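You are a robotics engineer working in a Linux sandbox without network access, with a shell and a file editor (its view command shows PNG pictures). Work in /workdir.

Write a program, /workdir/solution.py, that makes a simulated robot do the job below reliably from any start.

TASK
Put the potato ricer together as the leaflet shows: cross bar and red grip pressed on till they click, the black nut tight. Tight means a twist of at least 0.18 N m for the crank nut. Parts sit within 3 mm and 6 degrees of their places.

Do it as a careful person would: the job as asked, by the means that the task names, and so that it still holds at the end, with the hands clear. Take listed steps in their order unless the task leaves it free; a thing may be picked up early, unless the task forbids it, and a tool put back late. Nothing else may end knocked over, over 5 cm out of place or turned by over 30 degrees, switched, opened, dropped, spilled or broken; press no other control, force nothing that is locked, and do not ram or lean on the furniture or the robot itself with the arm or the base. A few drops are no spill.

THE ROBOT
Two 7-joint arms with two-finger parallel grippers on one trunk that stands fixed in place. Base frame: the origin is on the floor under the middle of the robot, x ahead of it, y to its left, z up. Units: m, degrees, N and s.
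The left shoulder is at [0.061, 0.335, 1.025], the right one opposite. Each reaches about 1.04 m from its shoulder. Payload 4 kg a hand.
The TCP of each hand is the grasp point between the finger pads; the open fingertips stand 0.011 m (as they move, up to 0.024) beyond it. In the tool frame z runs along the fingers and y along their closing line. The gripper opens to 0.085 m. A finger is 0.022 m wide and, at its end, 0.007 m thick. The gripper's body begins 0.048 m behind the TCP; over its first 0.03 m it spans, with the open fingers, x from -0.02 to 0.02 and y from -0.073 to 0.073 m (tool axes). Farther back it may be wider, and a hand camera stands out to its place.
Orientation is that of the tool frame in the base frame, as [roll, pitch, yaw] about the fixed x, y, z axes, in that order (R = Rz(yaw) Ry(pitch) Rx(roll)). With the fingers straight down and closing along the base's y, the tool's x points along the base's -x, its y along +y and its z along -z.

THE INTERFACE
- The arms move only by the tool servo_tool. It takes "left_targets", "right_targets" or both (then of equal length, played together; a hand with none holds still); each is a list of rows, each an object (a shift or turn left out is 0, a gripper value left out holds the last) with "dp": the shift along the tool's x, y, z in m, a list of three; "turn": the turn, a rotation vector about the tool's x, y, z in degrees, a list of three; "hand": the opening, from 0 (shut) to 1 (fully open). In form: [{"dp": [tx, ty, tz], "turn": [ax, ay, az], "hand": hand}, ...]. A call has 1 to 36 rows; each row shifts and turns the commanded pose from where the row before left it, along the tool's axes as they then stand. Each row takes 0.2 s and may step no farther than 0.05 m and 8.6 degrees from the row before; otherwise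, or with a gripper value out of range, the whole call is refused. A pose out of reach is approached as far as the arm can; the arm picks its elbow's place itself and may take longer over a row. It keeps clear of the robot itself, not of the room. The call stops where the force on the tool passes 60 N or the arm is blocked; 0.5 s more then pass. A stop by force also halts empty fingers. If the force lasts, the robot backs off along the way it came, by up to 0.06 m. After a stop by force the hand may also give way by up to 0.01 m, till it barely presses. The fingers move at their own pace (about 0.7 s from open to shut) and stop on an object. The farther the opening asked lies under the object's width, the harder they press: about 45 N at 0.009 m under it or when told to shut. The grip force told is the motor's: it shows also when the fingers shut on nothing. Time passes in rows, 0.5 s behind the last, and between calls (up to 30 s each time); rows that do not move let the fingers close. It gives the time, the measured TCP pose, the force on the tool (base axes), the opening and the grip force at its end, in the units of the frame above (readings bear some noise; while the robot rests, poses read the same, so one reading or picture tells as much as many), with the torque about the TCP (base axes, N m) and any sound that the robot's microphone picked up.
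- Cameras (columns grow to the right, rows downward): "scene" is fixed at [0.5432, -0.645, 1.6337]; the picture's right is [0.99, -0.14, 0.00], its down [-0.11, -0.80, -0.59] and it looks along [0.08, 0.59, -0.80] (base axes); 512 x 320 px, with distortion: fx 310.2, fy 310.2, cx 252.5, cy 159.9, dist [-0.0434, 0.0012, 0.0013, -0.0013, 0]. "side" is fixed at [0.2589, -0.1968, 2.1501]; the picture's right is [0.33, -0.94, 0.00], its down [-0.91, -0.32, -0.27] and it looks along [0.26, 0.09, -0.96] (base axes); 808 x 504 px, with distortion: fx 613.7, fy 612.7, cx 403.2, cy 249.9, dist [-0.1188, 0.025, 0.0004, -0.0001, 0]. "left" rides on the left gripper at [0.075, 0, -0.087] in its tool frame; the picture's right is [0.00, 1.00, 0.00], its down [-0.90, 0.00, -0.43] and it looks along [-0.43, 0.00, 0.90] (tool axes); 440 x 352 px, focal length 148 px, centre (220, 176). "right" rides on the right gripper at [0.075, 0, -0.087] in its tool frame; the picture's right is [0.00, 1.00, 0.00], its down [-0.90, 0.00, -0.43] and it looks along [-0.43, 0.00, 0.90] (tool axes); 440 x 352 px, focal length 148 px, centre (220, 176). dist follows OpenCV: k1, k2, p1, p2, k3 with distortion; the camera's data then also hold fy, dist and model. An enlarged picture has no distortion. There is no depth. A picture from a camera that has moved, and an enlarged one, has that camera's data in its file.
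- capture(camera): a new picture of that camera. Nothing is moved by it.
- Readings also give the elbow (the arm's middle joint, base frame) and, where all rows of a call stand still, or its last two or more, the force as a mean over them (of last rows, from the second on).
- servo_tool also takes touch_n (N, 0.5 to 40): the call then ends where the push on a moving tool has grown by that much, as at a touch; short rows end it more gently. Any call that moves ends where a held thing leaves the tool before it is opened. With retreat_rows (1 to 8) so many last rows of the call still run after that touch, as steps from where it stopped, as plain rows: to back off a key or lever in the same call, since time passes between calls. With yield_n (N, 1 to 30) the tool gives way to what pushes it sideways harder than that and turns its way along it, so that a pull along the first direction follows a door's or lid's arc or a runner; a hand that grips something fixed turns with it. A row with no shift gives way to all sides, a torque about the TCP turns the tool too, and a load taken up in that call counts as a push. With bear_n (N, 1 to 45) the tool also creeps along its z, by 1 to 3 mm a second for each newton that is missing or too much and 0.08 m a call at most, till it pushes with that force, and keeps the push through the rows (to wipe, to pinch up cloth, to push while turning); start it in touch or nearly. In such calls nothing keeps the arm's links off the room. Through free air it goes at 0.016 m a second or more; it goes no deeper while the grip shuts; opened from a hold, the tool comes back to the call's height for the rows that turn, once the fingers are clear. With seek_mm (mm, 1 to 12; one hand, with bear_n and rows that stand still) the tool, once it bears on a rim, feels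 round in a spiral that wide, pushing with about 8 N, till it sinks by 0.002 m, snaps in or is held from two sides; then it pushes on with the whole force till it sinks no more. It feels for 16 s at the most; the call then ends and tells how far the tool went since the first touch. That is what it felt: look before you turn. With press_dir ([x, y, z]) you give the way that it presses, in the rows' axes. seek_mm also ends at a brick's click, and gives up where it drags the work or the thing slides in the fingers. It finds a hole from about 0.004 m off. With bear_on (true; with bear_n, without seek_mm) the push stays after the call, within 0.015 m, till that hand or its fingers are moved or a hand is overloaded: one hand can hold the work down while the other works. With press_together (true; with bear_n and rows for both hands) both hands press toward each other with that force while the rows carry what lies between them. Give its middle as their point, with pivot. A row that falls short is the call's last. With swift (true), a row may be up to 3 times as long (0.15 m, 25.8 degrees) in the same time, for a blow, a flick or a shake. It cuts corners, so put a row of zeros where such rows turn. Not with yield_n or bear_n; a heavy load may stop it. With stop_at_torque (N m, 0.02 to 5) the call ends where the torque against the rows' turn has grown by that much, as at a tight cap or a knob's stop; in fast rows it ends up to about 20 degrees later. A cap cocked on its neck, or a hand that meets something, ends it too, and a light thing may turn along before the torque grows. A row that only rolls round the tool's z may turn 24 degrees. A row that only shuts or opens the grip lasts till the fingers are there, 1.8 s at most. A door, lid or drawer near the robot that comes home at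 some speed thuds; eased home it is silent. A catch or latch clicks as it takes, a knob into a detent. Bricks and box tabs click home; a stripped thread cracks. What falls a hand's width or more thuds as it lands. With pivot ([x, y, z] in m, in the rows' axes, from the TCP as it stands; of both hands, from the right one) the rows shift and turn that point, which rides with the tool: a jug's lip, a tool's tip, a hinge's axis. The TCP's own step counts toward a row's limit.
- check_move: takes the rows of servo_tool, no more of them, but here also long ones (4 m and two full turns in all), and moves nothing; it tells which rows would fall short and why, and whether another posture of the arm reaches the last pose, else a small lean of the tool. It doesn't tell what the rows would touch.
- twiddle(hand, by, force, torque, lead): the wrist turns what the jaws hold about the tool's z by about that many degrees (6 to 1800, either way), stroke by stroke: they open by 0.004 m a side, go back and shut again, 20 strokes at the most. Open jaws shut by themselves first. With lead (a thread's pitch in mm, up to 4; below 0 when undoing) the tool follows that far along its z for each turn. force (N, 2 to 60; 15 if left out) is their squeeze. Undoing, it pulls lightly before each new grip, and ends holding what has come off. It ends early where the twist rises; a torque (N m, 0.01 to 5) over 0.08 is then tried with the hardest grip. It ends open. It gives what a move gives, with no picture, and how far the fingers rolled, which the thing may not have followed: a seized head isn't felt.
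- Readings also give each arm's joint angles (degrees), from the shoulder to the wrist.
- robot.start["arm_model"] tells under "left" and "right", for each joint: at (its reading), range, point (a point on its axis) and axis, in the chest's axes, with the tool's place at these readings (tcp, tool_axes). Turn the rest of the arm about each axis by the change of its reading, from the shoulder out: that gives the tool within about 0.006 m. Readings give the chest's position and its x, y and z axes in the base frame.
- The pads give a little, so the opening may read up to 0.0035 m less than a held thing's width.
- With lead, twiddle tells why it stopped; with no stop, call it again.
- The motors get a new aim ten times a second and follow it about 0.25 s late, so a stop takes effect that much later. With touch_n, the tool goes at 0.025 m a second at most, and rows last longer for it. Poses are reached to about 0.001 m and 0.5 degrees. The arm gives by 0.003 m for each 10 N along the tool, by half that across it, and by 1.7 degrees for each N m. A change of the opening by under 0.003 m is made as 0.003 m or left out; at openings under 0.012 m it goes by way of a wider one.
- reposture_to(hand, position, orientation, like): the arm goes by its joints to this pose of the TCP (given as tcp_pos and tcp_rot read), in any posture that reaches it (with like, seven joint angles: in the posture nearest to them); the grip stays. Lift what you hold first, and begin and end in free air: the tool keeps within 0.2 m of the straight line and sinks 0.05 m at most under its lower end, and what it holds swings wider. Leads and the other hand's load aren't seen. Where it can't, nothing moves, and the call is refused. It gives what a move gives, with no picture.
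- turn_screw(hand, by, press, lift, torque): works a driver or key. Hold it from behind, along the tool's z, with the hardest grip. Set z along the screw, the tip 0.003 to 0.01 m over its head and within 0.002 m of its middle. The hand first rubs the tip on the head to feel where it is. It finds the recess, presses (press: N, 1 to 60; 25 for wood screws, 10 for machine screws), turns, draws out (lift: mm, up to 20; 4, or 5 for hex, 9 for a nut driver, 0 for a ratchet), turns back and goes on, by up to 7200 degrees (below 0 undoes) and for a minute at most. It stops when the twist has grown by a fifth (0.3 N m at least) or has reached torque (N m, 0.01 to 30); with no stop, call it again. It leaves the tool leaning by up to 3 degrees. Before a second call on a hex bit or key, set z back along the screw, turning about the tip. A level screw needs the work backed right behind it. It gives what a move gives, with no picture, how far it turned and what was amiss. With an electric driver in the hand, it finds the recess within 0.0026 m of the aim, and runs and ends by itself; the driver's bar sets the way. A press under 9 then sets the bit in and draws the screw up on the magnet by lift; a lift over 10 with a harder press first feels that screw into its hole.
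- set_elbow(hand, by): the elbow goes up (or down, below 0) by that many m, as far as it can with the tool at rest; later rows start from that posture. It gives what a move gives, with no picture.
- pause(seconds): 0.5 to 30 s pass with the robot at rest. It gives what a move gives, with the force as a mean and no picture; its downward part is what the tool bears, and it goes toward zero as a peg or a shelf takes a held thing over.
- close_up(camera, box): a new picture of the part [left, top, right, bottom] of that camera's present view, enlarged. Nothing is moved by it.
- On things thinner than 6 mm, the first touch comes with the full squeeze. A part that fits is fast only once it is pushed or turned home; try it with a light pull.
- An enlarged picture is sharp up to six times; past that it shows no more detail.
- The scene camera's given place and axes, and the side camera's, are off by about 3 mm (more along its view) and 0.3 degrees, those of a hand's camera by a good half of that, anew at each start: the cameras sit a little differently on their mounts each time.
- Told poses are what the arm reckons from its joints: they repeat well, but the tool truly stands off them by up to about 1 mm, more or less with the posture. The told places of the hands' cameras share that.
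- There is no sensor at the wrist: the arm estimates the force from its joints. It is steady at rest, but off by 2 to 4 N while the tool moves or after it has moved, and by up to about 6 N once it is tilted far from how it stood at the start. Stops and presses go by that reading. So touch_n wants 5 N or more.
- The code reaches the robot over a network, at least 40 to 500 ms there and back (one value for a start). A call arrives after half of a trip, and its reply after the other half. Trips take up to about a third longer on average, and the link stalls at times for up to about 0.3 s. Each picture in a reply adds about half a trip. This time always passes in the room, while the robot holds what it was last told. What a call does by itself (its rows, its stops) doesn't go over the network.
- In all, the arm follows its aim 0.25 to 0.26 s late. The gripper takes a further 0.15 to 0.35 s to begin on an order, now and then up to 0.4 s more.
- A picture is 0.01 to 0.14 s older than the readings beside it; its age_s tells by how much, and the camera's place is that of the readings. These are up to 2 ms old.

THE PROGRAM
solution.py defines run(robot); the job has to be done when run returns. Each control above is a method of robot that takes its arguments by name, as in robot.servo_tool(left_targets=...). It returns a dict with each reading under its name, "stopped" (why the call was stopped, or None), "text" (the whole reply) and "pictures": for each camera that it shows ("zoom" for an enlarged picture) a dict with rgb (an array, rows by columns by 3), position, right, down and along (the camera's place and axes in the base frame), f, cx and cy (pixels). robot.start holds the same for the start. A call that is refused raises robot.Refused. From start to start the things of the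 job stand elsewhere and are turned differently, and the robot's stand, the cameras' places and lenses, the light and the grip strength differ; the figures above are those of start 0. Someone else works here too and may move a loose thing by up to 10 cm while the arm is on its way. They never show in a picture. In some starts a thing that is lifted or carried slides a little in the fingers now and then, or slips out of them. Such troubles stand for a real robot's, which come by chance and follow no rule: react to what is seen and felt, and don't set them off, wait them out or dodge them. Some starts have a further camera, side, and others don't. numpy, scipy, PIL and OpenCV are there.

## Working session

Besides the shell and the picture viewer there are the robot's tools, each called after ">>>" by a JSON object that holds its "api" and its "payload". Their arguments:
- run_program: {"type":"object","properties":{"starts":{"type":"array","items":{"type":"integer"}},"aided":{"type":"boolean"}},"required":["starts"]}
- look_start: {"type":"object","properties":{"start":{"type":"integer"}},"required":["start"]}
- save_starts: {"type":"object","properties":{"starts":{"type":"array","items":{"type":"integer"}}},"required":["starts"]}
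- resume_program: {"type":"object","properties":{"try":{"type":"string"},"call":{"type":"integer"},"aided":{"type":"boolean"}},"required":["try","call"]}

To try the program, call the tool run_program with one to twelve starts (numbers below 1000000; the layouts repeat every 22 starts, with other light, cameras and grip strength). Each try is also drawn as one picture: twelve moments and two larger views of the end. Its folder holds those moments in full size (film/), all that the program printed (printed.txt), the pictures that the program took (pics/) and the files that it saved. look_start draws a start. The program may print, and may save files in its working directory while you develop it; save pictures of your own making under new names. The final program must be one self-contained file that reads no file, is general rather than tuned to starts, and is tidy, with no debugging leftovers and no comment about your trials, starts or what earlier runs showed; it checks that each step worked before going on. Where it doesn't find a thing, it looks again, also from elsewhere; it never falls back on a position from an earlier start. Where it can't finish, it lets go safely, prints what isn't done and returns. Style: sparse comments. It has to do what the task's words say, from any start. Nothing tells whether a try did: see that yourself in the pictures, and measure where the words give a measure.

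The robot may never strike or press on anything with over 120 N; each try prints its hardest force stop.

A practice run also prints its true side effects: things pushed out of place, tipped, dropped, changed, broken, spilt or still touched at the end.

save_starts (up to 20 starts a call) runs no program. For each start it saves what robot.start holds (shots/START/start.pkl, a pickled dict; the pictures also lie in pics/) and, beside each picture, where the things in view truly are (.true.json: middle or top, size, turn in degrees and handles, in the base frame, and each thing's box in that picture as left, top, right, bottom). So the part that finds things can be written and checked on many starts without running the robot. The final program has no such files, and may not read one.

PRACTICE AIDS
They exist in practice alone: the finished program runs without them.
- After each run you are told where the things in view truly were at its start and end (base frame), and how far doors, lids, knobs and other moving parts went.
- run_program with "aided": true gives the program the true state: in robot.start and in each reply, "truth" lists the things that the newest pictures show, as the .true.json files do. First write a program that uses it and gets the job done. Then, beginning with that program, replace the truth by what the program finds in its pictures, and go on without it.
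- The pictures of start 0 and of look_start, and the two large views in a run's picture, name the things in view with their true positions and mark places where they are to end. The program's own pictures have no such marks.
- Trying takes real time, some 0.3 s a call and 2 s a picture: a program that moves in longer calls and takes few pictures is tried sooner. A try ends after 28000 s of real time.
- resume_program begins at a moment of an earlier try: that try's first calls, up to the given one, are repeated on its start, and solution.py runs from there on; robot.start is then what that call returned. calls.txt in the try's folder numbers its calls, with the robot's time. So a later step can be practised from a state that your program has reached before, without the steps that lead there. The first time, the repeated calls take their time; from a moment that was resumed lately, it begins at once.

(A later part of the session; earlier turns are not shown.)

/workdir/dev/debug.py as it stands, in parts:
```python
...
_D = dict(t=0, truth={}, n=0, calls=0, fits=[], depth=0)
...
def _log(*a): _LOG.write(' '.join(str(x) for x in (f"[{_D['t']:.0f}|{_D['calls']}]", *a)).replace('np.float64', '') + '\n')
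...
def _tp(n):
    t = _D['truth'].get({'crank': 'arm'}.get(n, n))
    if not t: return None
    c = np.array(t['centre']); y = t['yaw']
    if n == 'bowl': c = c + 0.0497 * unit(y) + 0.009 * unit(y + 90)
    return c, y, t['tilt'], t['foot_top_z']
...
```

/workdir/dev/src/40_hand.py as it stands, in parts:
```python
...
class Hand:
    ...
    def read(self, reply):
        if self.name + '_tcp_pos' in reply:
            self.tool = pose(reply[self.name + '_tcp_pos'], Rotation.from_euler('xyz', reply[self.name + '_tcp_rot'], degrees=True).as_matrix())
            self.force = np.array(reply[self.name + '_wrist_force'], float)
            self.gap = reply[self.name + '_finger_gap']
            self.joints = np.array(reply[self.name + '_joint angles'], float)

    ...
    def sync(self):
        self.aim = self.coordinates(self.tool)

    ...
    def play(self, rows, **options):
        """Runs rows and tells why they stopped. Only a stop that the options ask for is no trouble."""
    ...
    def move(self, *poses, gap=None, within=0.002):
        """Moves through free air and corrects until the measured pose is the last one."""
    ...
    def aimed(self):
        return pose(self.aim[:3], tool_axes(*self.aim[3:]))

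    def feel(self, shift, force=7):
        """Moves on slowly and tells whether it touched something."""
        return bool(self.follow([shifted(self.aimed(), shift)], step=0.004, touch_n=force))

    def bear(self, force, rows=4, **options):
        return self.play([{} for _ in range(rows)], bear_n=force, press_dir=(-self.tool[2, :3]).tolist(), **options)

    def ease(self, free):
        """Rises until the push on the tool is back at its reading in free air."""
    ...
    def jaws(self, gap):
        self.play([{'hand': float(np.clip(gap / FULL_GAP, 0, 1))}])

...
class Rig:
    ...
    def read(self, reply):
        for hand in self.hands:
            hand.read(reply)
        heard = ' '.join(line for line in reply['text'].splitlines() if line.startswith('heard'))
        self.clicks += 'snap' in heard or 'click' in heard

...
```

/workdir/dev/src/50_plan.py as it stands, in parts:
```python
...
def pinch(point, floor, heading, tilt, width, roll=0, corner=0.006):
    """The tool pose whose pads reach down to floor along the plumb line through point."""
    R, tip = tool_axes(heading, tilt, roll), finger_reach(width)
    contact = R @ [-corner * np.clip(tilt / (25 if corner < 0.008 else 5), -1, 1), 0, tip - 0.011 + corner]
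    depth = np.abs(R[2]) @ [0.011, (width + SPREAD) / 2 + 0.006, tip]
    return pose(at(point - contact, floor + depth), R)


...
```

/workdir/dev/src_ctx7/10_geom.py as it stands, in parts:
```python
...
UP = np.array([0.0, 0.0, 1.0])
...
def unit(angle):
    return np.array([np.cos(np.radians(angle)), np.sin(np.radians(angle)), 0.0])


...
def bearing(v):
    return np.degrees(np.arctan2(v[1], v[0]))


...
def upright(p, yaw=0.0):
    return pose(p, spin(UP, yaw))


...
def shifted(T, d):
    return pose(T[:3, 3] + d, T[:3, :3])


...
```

```bash
cd /workdir; cat dev/src/20_models.py | sed -n 95,239p; cat dev/src/30_fit.py | sed -n 60,148p; cat dev/x7.py; cat dev/build.sh
```

```text
    def hides(self, T, points, eye):
        back = inverse(T)
        points, eye = apply(back, points), apply(back, eye)
        hidden = np.zeros(len(points), bool)
        for solid in self.solids:
            hidden |= solid.hides(points, eye)
        return hidden

    def outline(self, T, eye, spacing):
        """Points and tangents, in the model's frame, of the edges that face the eye."""
        eye = apply(inverse(T), eye)
        a, b, n1, n2 = self.edges.transpose(1, 0, 2)
        sight = eye - (a + b) / 2
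        f1, f2 = (n1 * sight).sum(1) > 0, (n2 * sight).sum(1) > 0
        keep = (f1 != f2) | (f1 & ((n1 * n2).sum(1) < 0.8)) | (norm(n1) == 0)
        a, b, sight = a[keep], b[keep], sight[keep]
        ends = np.cumsum(norm(np.cross(b - a, sight)) / norm(sight) ** 2 / spacing).astype(int)
        points, index = spaced(a, b, np.diff(ends, prepend=0))
        seen = ~self.hides(np.eye(4), points, eye)
        return points[seen], ((b - a) / norm(b - a)[:, None])[index][seen]


def blades():
    pieces, lines = [], []
    for start in (0, 180):
        def rim(radius, share, lift=0.0):
            return at(radius * unit(start + 120 * share), 3.5 + 16 * share + lift)
        shares = np.linspace(0, 1, 13)
        for k in (0, 4, 8):
            pieces.append([rim(r, s, dz) for r in (11, 53) for s in shares[k:k + 5] for dz in (-2.5, -1)])
        lines.append([rim(12, 0)] + [rim(53, s) for s in shares] + [rim(12, 1)])
    return pieces, lines


def lobes(z):
    return [at((14.5 + 0.6 * (-1) ** (k // 3 % 2) * (1 if k % 3 == 1 else 0.5)) * unit(5 * k), z) for k in range(73)]


def coil(z):
    return [at(6.9 * unit(20 * k), z + 5.5 * k / 18) for k in range(128)]


def legs():
    pieces = []
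    for angle in (30, 150, 270):
        d = unit(angle)
        pieces += [lathe((9, 0), (9, 6), x=100 * d[0], y=100 * d[1]), rod(at(100 * d, 5), at(96 * d, 32), 3.5),
                   rod(at(96 * d, 32), at(68 * d, 50), 3.5)]
    return pieces


SHAFT_TOP = [lathe((5, 27), (5, 86)), block((-4, 4), (-4, 4), (86, 96)), lathe((3, 96), (3, 108.4), (2.4, 109))]
HANDLE = [rod((-104, 0, 80), (-195, 0, 80), 11), rod((-84, 0, 80), (-104, 0, 80), 4)]
HANDLE_LINE = np.linspace((-0.110, 0, 0.08), (-0.19, 0, 0.08), 12)
RIM = [loop(ring(92.3, 104)), loop(ring(88, 104))]
RIM_MODEL = Model(plain=[lathe((1, 0), (1, 1))], lines=RIM)
PIN = lathe((4, 6), (4, 27), (3, 28), x=72)
PIN_MODEL = Model([PIN], lines=[[(55, -8, 6), *[(72, 0, 6) + 8 * unit(a) for a in range(-90, 91, 15)], (55, 8, 6)]])
SHAFT_MODEL = Model([lathe((5, 76), (5, 86))] + SHAFT_TOP[1:])
MODELS = {
    'bowl': Model(HANDLE + legs(), [lathe((54, 27), (63, 28), (92.3, 104))], RIM,
                  hollow=lambda p: (p[:, 2] > 0.1035) & (norm(p[:, :2]) < 0.087)),
    'disc': Model([lathe((59, 0), (59, 3)), lathe((7, 3), (7, 21), (5, 23))]),
    'paddle': Model([lathe((12, 0), (12, 27))] + SHAFT_TOP, *blades()),
    'spring': Model([lathe((8.5, 1), (8.5, 40))], lines=[loop(ring(6.1, 40))]),
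    'bar': Model([block((-98, 98), (-11, 11), (11, 14)), lathe((11, 14), (11, 24))],
                 [block((s * 92, s * 98), (-11, 11), (0, 11)) for s in (-1, 1)], [loop(ring(5.75, z)) for z in (11, 24)]),
    'crank': Model([lathe((11, 0), (11, 12)), np.vstack([block((8,), (-8, 8), (0, 6)), lathe((8, 0), (8, 6), x=72)]),
                    PIN], lines=[loop(ring(6.15, z, count=8)[1::2]) for z in (0, 12)]),
    'nut': Model(plain=[lathe((14, 0), (14, 15), (13.1, 18))], lines=[lobes(0), lobes(15), loop(ring(13.15, 18))]),
    'grip': Model([lathe((8.5, 0), (13.2, 12), (14, 26), (11.9, 35), (5.7, 38.6))], lines=[loop(ring(12, 35))]),
}
# Other edges show on these parts when they lie.
LYING = {
    'spring': Model(plain=[lathe((5.7, 1), (5.7, 40))], lines=[coil(-0.1), coil(2.1)]),
    'nut': Model([lathe((7, 0), (14.4, 3.3), (14.4, 15), (12.6, 18))], lines=[loop(ring(3.4, 0))]),
}
# What stands out on the upper side of the parts whose outline is the same upside down.
TOPS = {
    'bar': Model(plain=[lathe((10, 14), (10, 24))], lines=[arc(11, 24, -55, 55), arc(11, 24, 125, 235)]),
    'crank': Model([PIN]),
}


def finger_reach(gap):
    """How far the fingertips stand beyond the TCP."""
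    return np.interp(gap, [0.021, 0.030, 0.042, 0.059, 0.085], [0.024, 0.0236, 0.0224, 0.019, 0.011])


def hand_boxes(gap):
    """The gripper as boxes (low and high corner) in the tool frame; the first two are the pads."""
    g, tip = gap * 500, finger_reach(gap) * 1000
    sided = [(11, g, g + 7, tip - 38, tip), (7.5, g + 6, g + 13, tip - 46, tip - 8),
             (20, 0.8 * g + 3, g + 28, tip - 62, tip - 42), (20, 0, 0.5 * g + 48, tip - 80, tip - 62),
             (20, 0, 0.3 * g + 63, -112, tip - 80)]
    boxes = [((-x, min(s * a, s * b), z0), (x, max(s * a, s * b), z1)) for x, a, b, z0, z1 in sided for s in (1, -1)]
    boxes += [((-32, -32, -100), (32, 32, -54)), ((-44, -44, -380), (44, 44, -92)), ((38, -15, -120), (102, 15, -82)),
              ((-58, -25, -128), (-34, 25, -84)), ((38, -47, -185), (84, 47, -138))]
    return np.array(boxes) / 1000


@functools.lru_cache(None)
def hand_model(gap_mm, count=None):
    return Model(plain=[block(*(1000 * box.T + [-0.5, 0.5])) for box in hand_boxes(gap_mm / 1000)[:count]])


def pad_model(gap):
    g, corner = gap * 500 - 0.4, np.radians([0, 22.5, 45, 67.5, 90])
    half = [(10.8, -26.5)] + [(6 + 4.8 * np.cos(a), 6.2 + 4.8 * np.sin(a)) for a in corner]
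    profile = half + [(-x, z) for x, z in half]
    return Model([[(x, s * y, z) for x, z in profile for y in (g, g + 6.7)] for s in (-1, 1)],
                 lines=[[(x, s * (g + 1.7), z) for x, z in half[:4]] for s in (-1, 1)])


def resting(name, R):
    """The pose of a part that lies in the attitude R with its middle over the origin."""
    model = MODELS[name]
    return pose(at(-R @ model.middle, TABLE - (model.corners @ R[2]).min()), R)


def tipped(angle):
    return spin((0, 1, 0), -angle)


STANDING = np.eye(3)
# For each way that a part can lie: its attitude, and the yaws that look different.
RESTS = {
    'disc': [(STANDING, [0])],
    'paddle': [(STANDING, range(0, 180, 15)), (tipped(113.4) @ spin(UP, 22.3), range(0, 360, 12))],
    'bar': [(STANDING, range(0, 180, 6))],
    'crank': [(STANDING, range(0, 360, 10))],
    'grip': [(tipped(83), range(0, 360, 20)), (STANDING, [0])],
    'nut': [(STANDING, [0]), (tipped(89), range(0, 180, 20))],
    'spring': [(STANDING, [0]), (tipped(89), range(0, 180, 15))],
}
AFTER_A_FALL = {
    'bar': [(spin((1, 0, 0), 90), range(0, 360, 5)), (tipped(180), range(0, 180, 6))],
    'crank': [(tipped(slope) @ spin((1, 0, 0), roll), range(0, 360, 8)) for slope, roll in ((-2.4, 90), (-2.4, -90), (11.3, 180))],
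    'nut': [(tipped(180), [0])],
}
NAMES = {'bowl': 'bowl', 'disc': 'sieve disc', 'paddle': 'paddle', 'spring': 'spring', 'bar': 'cross bar',
         'crank': 'crank arm', 'nut': 'nut', 'grip': 'red grip'}
COLOURS = {'grip': 'red', 'nut': 'black'}

        inside = ((pixels > 1) & (pixels < self.size - 2)).all(-1)
        u, v = pixels[..., 0].astype(np.float32), (pixels[..., 1] + k * self.size[1]).astype(np.float32)
        return cv2.remap(self.edges(slack), u, v, cv2.INTER_LINEAR) * inside


class Fit:
    """Searches the pose in which a model's edges lie best on the edges of one or more views.

    shifts and turns list the freedoms as (direction, range in m) and (axis, range in degrees).
    """

    def __init__(self, views, model, T, shifts, turns=(), others=(), pivot=None, stiffness=0.02):
        self.views, self.model, self.others, self.stiffness = views, model, others, stiffness
        self.start, self.pivot = T, apply(T, model.middle) if pivot is None else pivot
        self.moves = np.array([np.r_[np.multiply(d, r), 0, 0, 0] for d, r in shifts] +
                              [np.r_[0, 0, 0, np.multiply(a, np.radians(r))] for a, r in turns])
        self.T, self.score, self.seen = T, 0.0, 0.0
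        if self._sample(T):
            self._search()

    def _poses(self, values):
        move = values @ self.moves
        R = Rotation.from_rotvec(move[:, 3:]).as_matrix()
        return R @ self.start[:3, :3], self.pivot + move[:, :3] + R @ (self.start[:3, 3] - self.pivot)

    def _sample(self, T):
        self.samples, total = [], 0
        for view in self.views:
            points, tangents = self.model.outline(T, view.eye, 2.5 / view.f)
            seen = np.flatnonzero(view.shows(apply(T, points), self.others))
            total += len(points)
            if len(seen):
                self.samples.append((view, points[seen], tangents[seen]))
        count = sum(len(s[1]) for s in self.samples)
        self.seen = count / max(total, 1)
        return count >= 8

    def _rate(self, values, slack):
        R, p = self._poses(values)
        R, responses = R.transpose(0, 2, 1), []
        thin = 1 + sum(len(s[1]) for s in self.samples) // (120 if slack else 500)
        for view, points, tangents in self.samples:
            responses.append(view.respond(points[::thin] @ R + p[:, None], tangents[::thin] @ R, slack))
        return np.hstack(responses).mean(1) - self.stiffness * (values ** 2).sum(1)

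    def _pixels(self):
        """How far the edges travel over the range of each freedom."""
        R, p = self._poses(0.01 * np.eye(len(self.moves)))
        travel = [norm(v.project(pts @ R.transpose(0, 2, 1) + p[:, None]) - v.project(apply(self.start, pts)))
                  for v, pts, _ in self.samples]
        return np.maximum(100 * np.percentile(np.hstack(travel), 80, axis=1), 1.0)

    def _climb(self, value, step, slack, rounds):
        around = np.array(list(itertools.product((0, -1, 1), repeat=len(value))))
        for _ in range(rounds):
            values = np.clip(value + around * step, -1.2, 1.2)
            rates = self._rate(values, slack)
            value = values[rates.argmax()]
            if rates.argmax() == 0:
                break
        return value, rates.max()

    def _search(self):
        pixels = self._pixels()
        slack = next((s for s in (2, 4, 8) if np.prod(2 * np.ceil(pixels / (1.5 * s)) + 1) < 12000), 16)
        axes = [np.linspace(-1, 1, 2 * int(np.ceil(n / (1.5 * slack))) + 1) for n in pixels]
        grid = np.array(list(itertools.product(*axes)))
        rates = np.concatenate([self._rate(part, slack) for part in np.array_split(grid, 1 + len(grid) // 2000)])
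        tried = []
        for _ in range(min(len(grid), 3 + slack)):
            value = grid[rates.argmax()]
            rates[np.abs((grid - value) * pixels).max(1) < 2 * slack] = -9
            for s in (8, 4, 2):
                if s <= slack:
                    value, _ = self._climb(value, 0.6 * s / pixels, s, 4)
            tried.append(self._climb(value, 0.7 / pixels, 0, 6))
        value = max(tried, key=lambda t: t[1])[0]
        for step in (0.5, 0.2, 0.07):
            self.T = pose(*[x[0] for x in self._poses(value[None])][::-1])
            if not self._sample(self.T):
                return
            value, rate = self._climb(value, step / pixels, 0, 12)
        self.T = pose(*[x[0] for x in self._poses(value[None])][::-1])
        self.score = rate + self.stiffness * (value ** 2).sum()


def level(reach):
    return [((1, 0, 0), reach), ((0, 1, 0), reach)]

def preset(job, names):
    job.begin(); job.survey('bowl'); job.begin = lambda: None
    for n in names:
        job.places[n] = job.seat(n, _tp(n)[1] if _tp(n) else 0); job.fitted.append(n)
def photograph(job, name):
    job.survey('bowl'); c, yaw, tilt, z = _tp(name); _log('PHOTO', name, c, yaw, tilt, z)
    def shots(hand):
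        for r in (MODELS[name].radius + 0.025, 0.045):
            v = hand.look(c, r); _shot('x_' + name, Fit([v], MODELS[name], upright(at(c, TABLE)), level(.003)))
    hand = job.hands[int(c[1] < 0)]; shots(hand)
    for tl, h, hd in ((22, 0.10, 0), (10, 0.07, 60 * hand.side)):
        tool = pose(at(c, TABLE + h), tool_axes(hd, tl)); eye = apply(tool, hand.mount)
        job.travel(hand, hand.pulled_in(shifted(tool, at(c - eye, 0) * (1 if tl > 15 else 0.6))), 0.04); shots(hand)
    job.park(hand)
def flip_crank(job):
    g = globals(); over = AFTER_A_FALL['crank'][-1][0]; U = resting('crank', over); keep = (receptions, STANDING, Planner.plan)
    def rec(name, T):
        tools = [T @ inverse(U) @ pinch(p, f, h, t, w) for p, f, h, w, _ in holds('crank', U, False) for t in (30, -30)]
        return sorted(tools, key=lambda tool: tool[2, 2])[:2]
    def plan(s, T, room):
        moves = []
        for giver, taker in (s.hands, s.hands[::-1]):
            poses = [upright(at(p, PASSING), -90 * giver.side) @ pose(R=tipped(88) @ spin(UP, a)) for p in s.spots(room, T[:3, 3]) for a in (0, 180)]
            moves.append(s.best(T, [(G, taker.strain(np.array(rec('', G))).max()) for G in poses], hands=[giver]))
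        return cheapest(*moves), False
    job.survey('crank'); Planner.plan = plan; hs = holds
    g['holds'] = lambda n, T, a: [h for h in hs(n, T, a) if h[3] != PIN_WIDTH]
    move, _ = job.reach_for('crank'); job.take('crank', move)
    g['receptions'], g['STANDING'] = rec, over; P = PARTS['crank']; PARTS['crank'] = P._replace(width=0.016)
    try: job.hand_over(move.hand, move.goal)
    finally: g['receptions'], g['STANDING'], Planner.plan = keep; PARTS['crank'] = P; g['holds'] = hs
def experiment(job):
    def run():
        preset(job, ['disc', 'paddle', 'spring']); job.rig.fallen.add('bar')
        for step in job.steps()[3:5]: job.attempt(*step[1:])
        flip_crank(job); job.make_safe(); _log('FLIPPED'); photograph(job, 'crank')
    job.run = run
#!/bin/bash
# build.sh [final | N] [STATE.pkl|-] [extra.py]  (N = stop after N steps, 0 = all)
cd /workdir
if [ "$1" = final ]; then cat dev/src/*.py > solution.py; else
  R=None; [ -n "$2" ] && [ "$2" != - ] && R="'$(realpath $2)'"
  (cat dev/src/*.py dev/debug.py; [ -n "$3" ] && cat $3; echo "STOP_AFTER = ${1:-0}"; echo "RESUME = $R") > solution.py; fi
python -c "import ast;ast.parse(open('solution.py').read())" && wc -l solution.py
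```

```bash
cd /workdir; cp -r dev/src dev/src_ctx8
cat > dev/x8.py <<'E'
def tr(tag, hand):
    t = _D['truth']; b = _tp('bowl')
    _log(tag, 'f', hand.force.round(1), 'tcp', hand.tool[:3, 3], 'gap', hand.gap, 'bowl', b[0][:2], *[(n, t[n]['centre'], t[n]['yaw'], t[n]['tilt']) for n in ('bar', 'paddle')])
def kbear(hand, force, k):
    d = -UP + k * unit(bearing(hand.shoulder - hand.tool[:3, 3]))
    hand.play([{} for _ in range(4)], bear_n=force, press_dir=(d @ hand.tool[:3, :3]).tolist())
def experiment(job):
    def run():
        job.rig.read(job.rig.robot.pause(seconds=0.5))
        for h in job.hands: h.sync()
        hand = job.hands[1]; tr('start', hand); free = hand.force
        hand.bear(18); tr('b18', hand); hand.ease(free); tr('eased', hand)
        hand.jaws(hand.gap + 0.013); tr('opened', hand)
        hand.move(shifted(hand.aimed(), 0.05 * UP), within=0.005); tr('up', hand)
        job.places['paddle'] = upright((0.672, 0, 0.773), -29); job.places['bar'] = upright((0.675, 0.001, 0.834), 90); job.fitted.append('bar')
        hand.jaws(0.015)
        for hand, hd, tl in ((hand, 30, 10), (hand, 90, 0)):
            tool = pinch(job.places['bar'][:3, 3], 0.858, hd, tl, 0.015, corner=0.009)
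            hand.move(shifted(tool, 0.033 * UP)); hand.move(shifted(tool, 0.006 * UP), within=0.0007); free = hand.force
            for k in (0.4, 0.25, 0.55, 0.0):
                hand.feel(-0.012 * UP); tr('feel', hand)
                for f in (18, 30):
                    kbear(hand, f, k); tr(f'k{k} b{f} free {free}', hand)
                with contextlib.suppress(Trouble): hand.move(shifted(tool, 0.006 * UP), within=0.0007)
                tr('off', hand)
            hand.move(shifted(tool, 0.033 * UP))
    job.run = run
E
dev/build.sh 0 runs/051_start202/state_3_103.pkl dev/x8.py
```

```text
2103 solution.py
```

>>> {"api": "resume_program", "payload": {"try": "051_start202", "call": 133, "aided": true}}

```text
start 202: the program ran to its end; ended at 256 s after 69 calls; force stops 0; side effects: none; picture: runs/052_start202/film.png
truly, at the start (base frame, m): ricer bowl middle [0.661, 0.05, 0.792], turned -90.0 degrees; sieve disc middle [0.609, -0.247, 0.751], turned -95.0 degrees; pressing paddle middle [0.778, -0.377, 0.794], turned -75.0 degrees; coil spring middle [0.626, -0.343, 0.76], turned 74.0 degrees; crank arm middle [0.748, 0.346, 0.754], turned -145.0 degrees; cross bar middle [0.52, 0.219, 0.752], turned 82.0 degrees; crank nut middle [0.717, -0.162, 0.749], turned 158.0 degrees; crank grip middle [0.83, -0.005, 0.753], turned -102.0 degrees
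truly, at the end (base frame, m): ricer bowl middle [0.662, 0.05, 0.792], turned -90.0 degrees; sieve disc middle [0.671, 0.0, 0.781], turned -81.0 degrees; pressing paddle middle [0.671, 0.0, 0.827], turned -29.0 degrees; coil spring middle [0.671, 0.0, 0.821], turned 103.0 degrees; crank arm middle [0.748, 0.346, 0.754], turned -145.0 degrees; cross bar middle [0.67, 0.0, 0.845], turned 91.0 degrees; crank nut middle [0.717, -0.162, 0.749], turned 158.0 degrees; crank grip middle [0.83, -0.005, 0.753], turned -102.0 degrees; potato ricer leaflet middle [1.002, -0.05, 0.873], turned -85.0 degrees
[256] c-p 64 n-p -173 c-b -55 n [ 0.717 -0.162] 0.74 tilt 0 clicks 1 twist 0 cpu 1
```

```bash
cd /workdir; cut -c1-260 runs/052_start202/log.txt
```

```text
[173|104] start f [-1.4 -0.6 -0.3] tcp [ 0.676  -0.0017  0.8629] gap 0.022 bowl [0.671  0.0003] ('bar', [0.675, 0.001, 0.845], 90.0, 0) ('paddle', [0.673, 0.001, 0.828], -29.0, 3)
[175|105]    bear 18 {} f [-7.4 -4.2 16.8] [ 0.6761 -0.0017  0.8628]
[175|105] b18 f [-7.4 -4.2 16.8] tcp [ 0.6761 -0.0017  0.8628] gap 0.022 bowl [0.671  0.0003] ('bar', [0.675, 0.001, 0.845], 90.0, 0) ('paddle', [0.673, 0.001, 0.828], -29.0, 3)
[178|108] eased f [-3.4 -1.3  6.1] tcp [ 0.6761 -0.0017  0.8628] gap 0.022 bowl [0.671  0.0003] ('bar', [0.675, 0.001, 0.845], 90.0, 0) ('paddle', [0.673, 0.001, 0.828], -29.0, 3)
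[179|109] opened f [-0.9 -0.3 -0.4] tcp [ 0.6761 -0.0018  0.8627] gap 0.0348 bowl [0.671  0.0003] ('bar', [0.673, 0.0, 0.845], 90.0, 0) ('paddle', [0.672, 0.0, 0.828], -29.0, 1)
[181|111] up f [-0.5 -0.5 -2.5] tcp [ 0.6767 -0.0018  0.9133] gap 0.0348 bowl [0.671  0.0003] ('bar', [0.673, 0.0, 0.845], 90.0, 0) ('paddle', [0.672, 0.0, 0.828], -29.0, 1)
[188|117]    aligned [ 0.23 -0.32 -0.05] 0.45deg
[190|118]    feel True f [-1.3  0.1 -0.3] [0.6802 0.0037 0.8835]
[190|118] feel f [-1.3  0.1 -0.3] tcp [0.6802 0.0037 0.8835] gap 0.0148 bowl [0.671  0.0003] ('bar', [0.673, 0.0, 0.845], 90.0, 0) ('paddle', [0.672, 0.0, 0.828], -29.0, 1)
[192|119] k0.4 b18 free [-1.2  1.4 -0.9] f [ 3.2  2.7 15.2] tcp [0.6791 0.0032 0.8831] gap 0.0148 bowl [0.671  0.0003] ('bar', [0.673, 0.0, 0.845], 90.0, 0) ('paddle', [0.672, 0.0, 0.827], -29.0, 1)
[193|120] k0.4 b30 free [-1.2  1.4 -0.9] f [ 6.3  3.2 26.8] tcp [0.6786 0.003  0.8831] gap 0.0152 bowl [0.671  0.0003] ('bar', [0.673, 0.0, 0.845], 90.0, 0) ('paddle', [0.672, 0.0, 0.827], -29.0, 1)
[194|121]    * heard: snap
[197|124] off f [-4.1  1.3  3.3] tcp [0.6777 0.0025 0.8837] gap 0.0152 bowl [0.671  0.0003] ('bar', [0.67, 0.0, 0.845], 91.0, 0) ('paddle', [0.671, -0.001, 0.827], -29.0, 0)
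[198|125]    feel True f [-1.4  0.2  0.5] [0.6787 0.0022 0.8835]
[198|125] feel f [-1.4  0.2  0.5] tcp [0.6787 0.0022 0.8835] gap 0.0148 bowl [0.671  0.0003] ('bar', [0.67, 0.0, 0.845], 91.0, 0) ('paddle', [0.671, -0.001, 0.827], -29.0, 0)
[199|126] k0.25 b18 free [-1.2  1.4 -0.9] f [-1.6  1.5 15.8] tcp [0.6785 0.0018 0.8833] gap 0.0152 bowl [0.671  0.0003] ('bar', [0.67, 0.0, 0.845], 91.0, 0) ('paddle', [0.671, -0.001, 0.827], -29.0, 0)
[201|127] k0.25 b30 free [-1.2  1.4 -0.9] f [-1.1  1.6 29.8] tcp [0.6781 0.0013 0.8833] gap 0.0152 bowl [0.671  0.0003] ('bar', [0.67, 0.0, 0.845], 91.0, 0) ('paddle', [0.671, -0.001, 0.827], -29.0, 0)
[204|131] off f [-1.4 -1.1  4.1] tcp [0.6784 0.0026 0.8836] gap 0.0148 bowl [0.671  0.0003] ('bar', [0.67, 0.0, 0.845], 91.0, 0) ('paddle', [0.671, -0.001, 0.827], -29.0, 0)
[206|132]    feel True f [-1.8 -0.2  0.9] [0.6784 0.0025 0.8837]
[206|132] feel f [-1.8 -0.2  0.9] tcp [0.6784 0.0025 0.8837] gap 0.0148 bowl [0.671  0.0003] ('bar', [0.67, 0.0, 0.845], 91.0, 0) ('paddle', [0.671, -0.001, 0.827], -29.0, 0)
[207|133] k0.55 b18 free [-1.2  1.4 -0.9] f [ 5.7  2.3 14. ] tcp [0.6763 0.0031 0.8835] gap 0.0152 bowl [0.671  0.0003] ('bar', [0.67, 0.0, 0.845], 91.0, 0) ('paddle', [0.671, -0.001, 0.827], -29.0, 0)
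[209|134] k0.55 b30 free [-1.2  1.4 -0.9] f [12.7  6.2 23.7] tcp [0.6753 0.0032 0.8834] gap 0.0156 bowl [0.671  0.0003] ('bar', [0.67, 0.0, 0.845], 91.0, 0) ('paddle', [0.671, -0.001, 0.827], -29.0, 0)
[212|138] off f [-6.5 -2.   4.9] tcp [0.6795 0.0017 0.8835] gap 0.0152 bowl [0.67   0.0003] ('bar', [0.67, 0.0, 0.845], 91.0, 0) ('paddle', [0.671, -0.001, 0.827], -29.0, 0)
[214|139]    feel True f [-2.7 -1.   0.5] [0.6801 0.0016 0.8835]
[214|139] feel f [-2.7 -1.   0.5] tcp [0.6801 0.0016 0.8835] gap 0.0148 bowl [0.67   0.0003] ('bar', [0.67, 0.0, 0.845], 91.0, 0) ('paddle', [0.671, -0.001, 0.827], -29.0, 0)
[215|140] k0.0 b18 free [-1.2  1.4 -0.9] f [-9.7 -3.8 16.6] tcp [0.6811 0.0015 0.8834] gap 0.0152 bowl [0.671  0.0003] ('bar', [0.67, 0.0, 0.845], 90.0, 0) ('paddle', [0.671, -0.001, 0.827], -29.0, 0)
[217|141] k0.0 b30 free [-1.2  1.4 -0.9] f [-14.6  -4.4  29.9] tcp [0.6807 0.0026 0.8833] gap 0.012 bowl [0.671  0.0003] ('bar', [0.67, 0.0, 0.845], 90.0, 0) ('paddle', [0.671, -0.001, 0.827], -29.0, 0)
[218|142]    * stopped in row 1 (right hand): the held thing left the tool; the commanded pose is now the measured one
[220|143] off f [-1.4 -0.2  0.2] tcp [0.6814 0.0025 0.8827] gap 0.0512 bowl [0.671  0.0003] ('bar', [0.67, 0.0, 0.845], 91.0, 0) ('paddle', [0.671, 0.0, 0.827], -28.0, 0)
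[227|149]    aligned [-0.3  0.1 -1.2] 0.17deg
[228|150] feel f [-0.2  0.6 -0.1] tcp [0.6748 0.0005 0.8753] gap 0.0512 bowl [0.671  0.0003] ('bar', [0.67, 0.0, 0.845], 91.0, 0) ('paddle', [0.671, 0.0, 0.827], -28.0, 0)
[230|151] k0.4 b18 free [-1.  -0.8 -1.1] f [-2.1  0.1 -1.1] tcp [ 0.6672 -0.004   0.8538] gap 0.0512 bowl [0.671  0.0003] ('bar', [0.67, 0.0, 0.845], 91.0, 0) ('paddle', [0.671, 0.0, 0.827], -28.0, 0)
[231|152] k0.4 b30 free [-1.  -0.8 -1.1] f [0.1 1.3 3.6] tcp [ 0.6596 -0.0071  0.8339] gap 0.0512 bowl [0.671  0.0003] ('bar', [0.67, 0.0, 0.845], 91.0, 0) ('paddle', [0.67, -0.001, 0.827], -28.0, 0)
[234|155]    aligned [-0.4  0.   0.2] 0.30deg
[234|155] off f [-1.2  0.4  0.1] tcp [0.6746 0.001  0.8882] gap 0.0512 bowl [0.671  0.0003] ('bar', [0.67, 0.0, 0.845], 91.0, 0) ('paddle', [0.671, 0.0, 0.827], -28.0, 0)
[236|156] feel f [-1.2 -0.2 -1. ] tcp [0.6747 0.001  0.8758] gap 0.0512 bowl [0.671  0.0003] ('bar', [0.67, 0.0, 0.845], 91.0, 0) ('paddle', [0.671, 0.0, 0.827], -28.0, 0)
[237|157] k0.25 b18 free [-1.  -0.8 -1.1] f [-0.7  0.   0. ] tcp [ 0.6697 -0.0017  0.8529] gap 0.0512 bowl [0.671  0.0003] ('bar', [0.67, 0.0, 0.845], 91.0, 0) ('paddle', [0.671, 0.0, 0.827], -28.0, 0)
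[239|158] k0.25 b30 free [-1.  -0.8 -1.1] f [-0.6  0.8  4.3] tcp [ 0.6663 -0.0041  0.8338] gap 0.0512 bowl [0.671  0.0003] ('bar', [0.67, 0.0, 0.845], 91.0, 0) ('paddle', [0.671, 0.0, 0.827], -29.0, 0)
[241|160]    aligned [0.  0.6 0.2] 0.42deg
[241|160] off f [-1.8  0.7 -1. ] tcp [0.675  0.0016 0.8882] gap 0.0512 bowl [0.671  0.0003] ('bar', [0.67, 0.0, 0.845], 91.0, 0) ('paddle', [0.671, 0.0, 0.827], -29.0, 0)
[242|161] feel f [-2.4  0.9 -0.6] tcp [0.6752 0.0012 0.8767] gap 0.0512 bowl [0.671  0.0003] ('bar', [0.67, 0.0, 0.845], 91.0, 0) ('paddle', [0.671, 0.0, 0.827], -29.0, 0)
[244|162] k0.55 b18 free [-1.  -0.8 -1.1] f [-1.5 -0.3 -0.5] tcp [ 0.6652 -0.0044  0.8554] gap 0.0512 bowl [0.671  0.0003] ('bar', [0.67, 0.0, 0.845], 91.0, 0) ('paddle', [0.671, 0.0, 0.827], -29.0, 0)
[245|163] k0.55 b30 free [-1.  -0.8 -1.1] f [-0.2 -0.3 -0.3] tcp [ 0.6562 -0.0096  0.8352] gap 0.0512 bowl [0.671  0.0003] ('bar', [0.67, 0.0, 0.845], 91.0, 0) ('paddle', [0.671, 0.0, 0.827], -29.0, 0)
[248|166]    aligned [-0.5 -0.1 -0.3] 0.33deg
[248|166] off f [-1.2 -0.6 -0.7] tcp [0.6745 0.0009 0.8877] gap 0.0512 bowl [0.671  0.0003] ('bar', [0.67, 0.0, 0.845], 91.0, 0) ('paddle', [0.671, 0.0, 0.827], -29.0, 0)
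[250|167] feel f [-0.3  0.2 -1.9] tcp [0.6743 0.0008 0.876 ] gap 0.0512 bowl [0.671  0.0003] ('bar', [0.67, 0.0, 0.845], 91.0, 0) ('paddle', [0.671, 0.0, 0.827], -29.0, 0)
[251|168] k0.0 b18 free [-1.  -0.8 -1.1] f [-0.9  0.7 -0.4] tcp [0.6745 0.0011 0.8515] gap 0.0512 bowl [0.671  0.0003] ('bar', [0.67, 0.0, 0.845], 91.0, 0) ('paddle', [0.671, 0.0, 0.827], -29.0, 0)
[252|169] k0.0 b30 free [-1.  -0.8 -1.1] f [-3.7 -0.2  7. ] tcp [0.6754 0.0019 0.8342] gap 0.0512 bowl [0.671  0.0003] ('bar', [0.67, 0.0, 0.845], 91.0, 0) ('paddle', [0.671, 0.0, 0.827], -29.0, 0)
[254|171]    aligned [-0.1 -0.2  0.2] 0.22deg
[254|171] off f [-0.8  0.9 -0.4] tcp [0.6749 0.0008 0.8882] gap 0.0512 bowl [0.671  0.0003] ('bar', [0.67, 0.0, 0.845], 91.0, 0) ('paddle', [0.671, 0.0, 0.827], -29.0, 0)
[256|172] !! c-p 64 n-p -173 c-b -55 n [ 0.717 -0.162] 0.74 tilt 0 clicks 1 twist 0 cpu 1 [-24.   8.  16.  92.  -4.  58.   5.] [ 27.  67. -10.  17.  10.  96.  60.]
```

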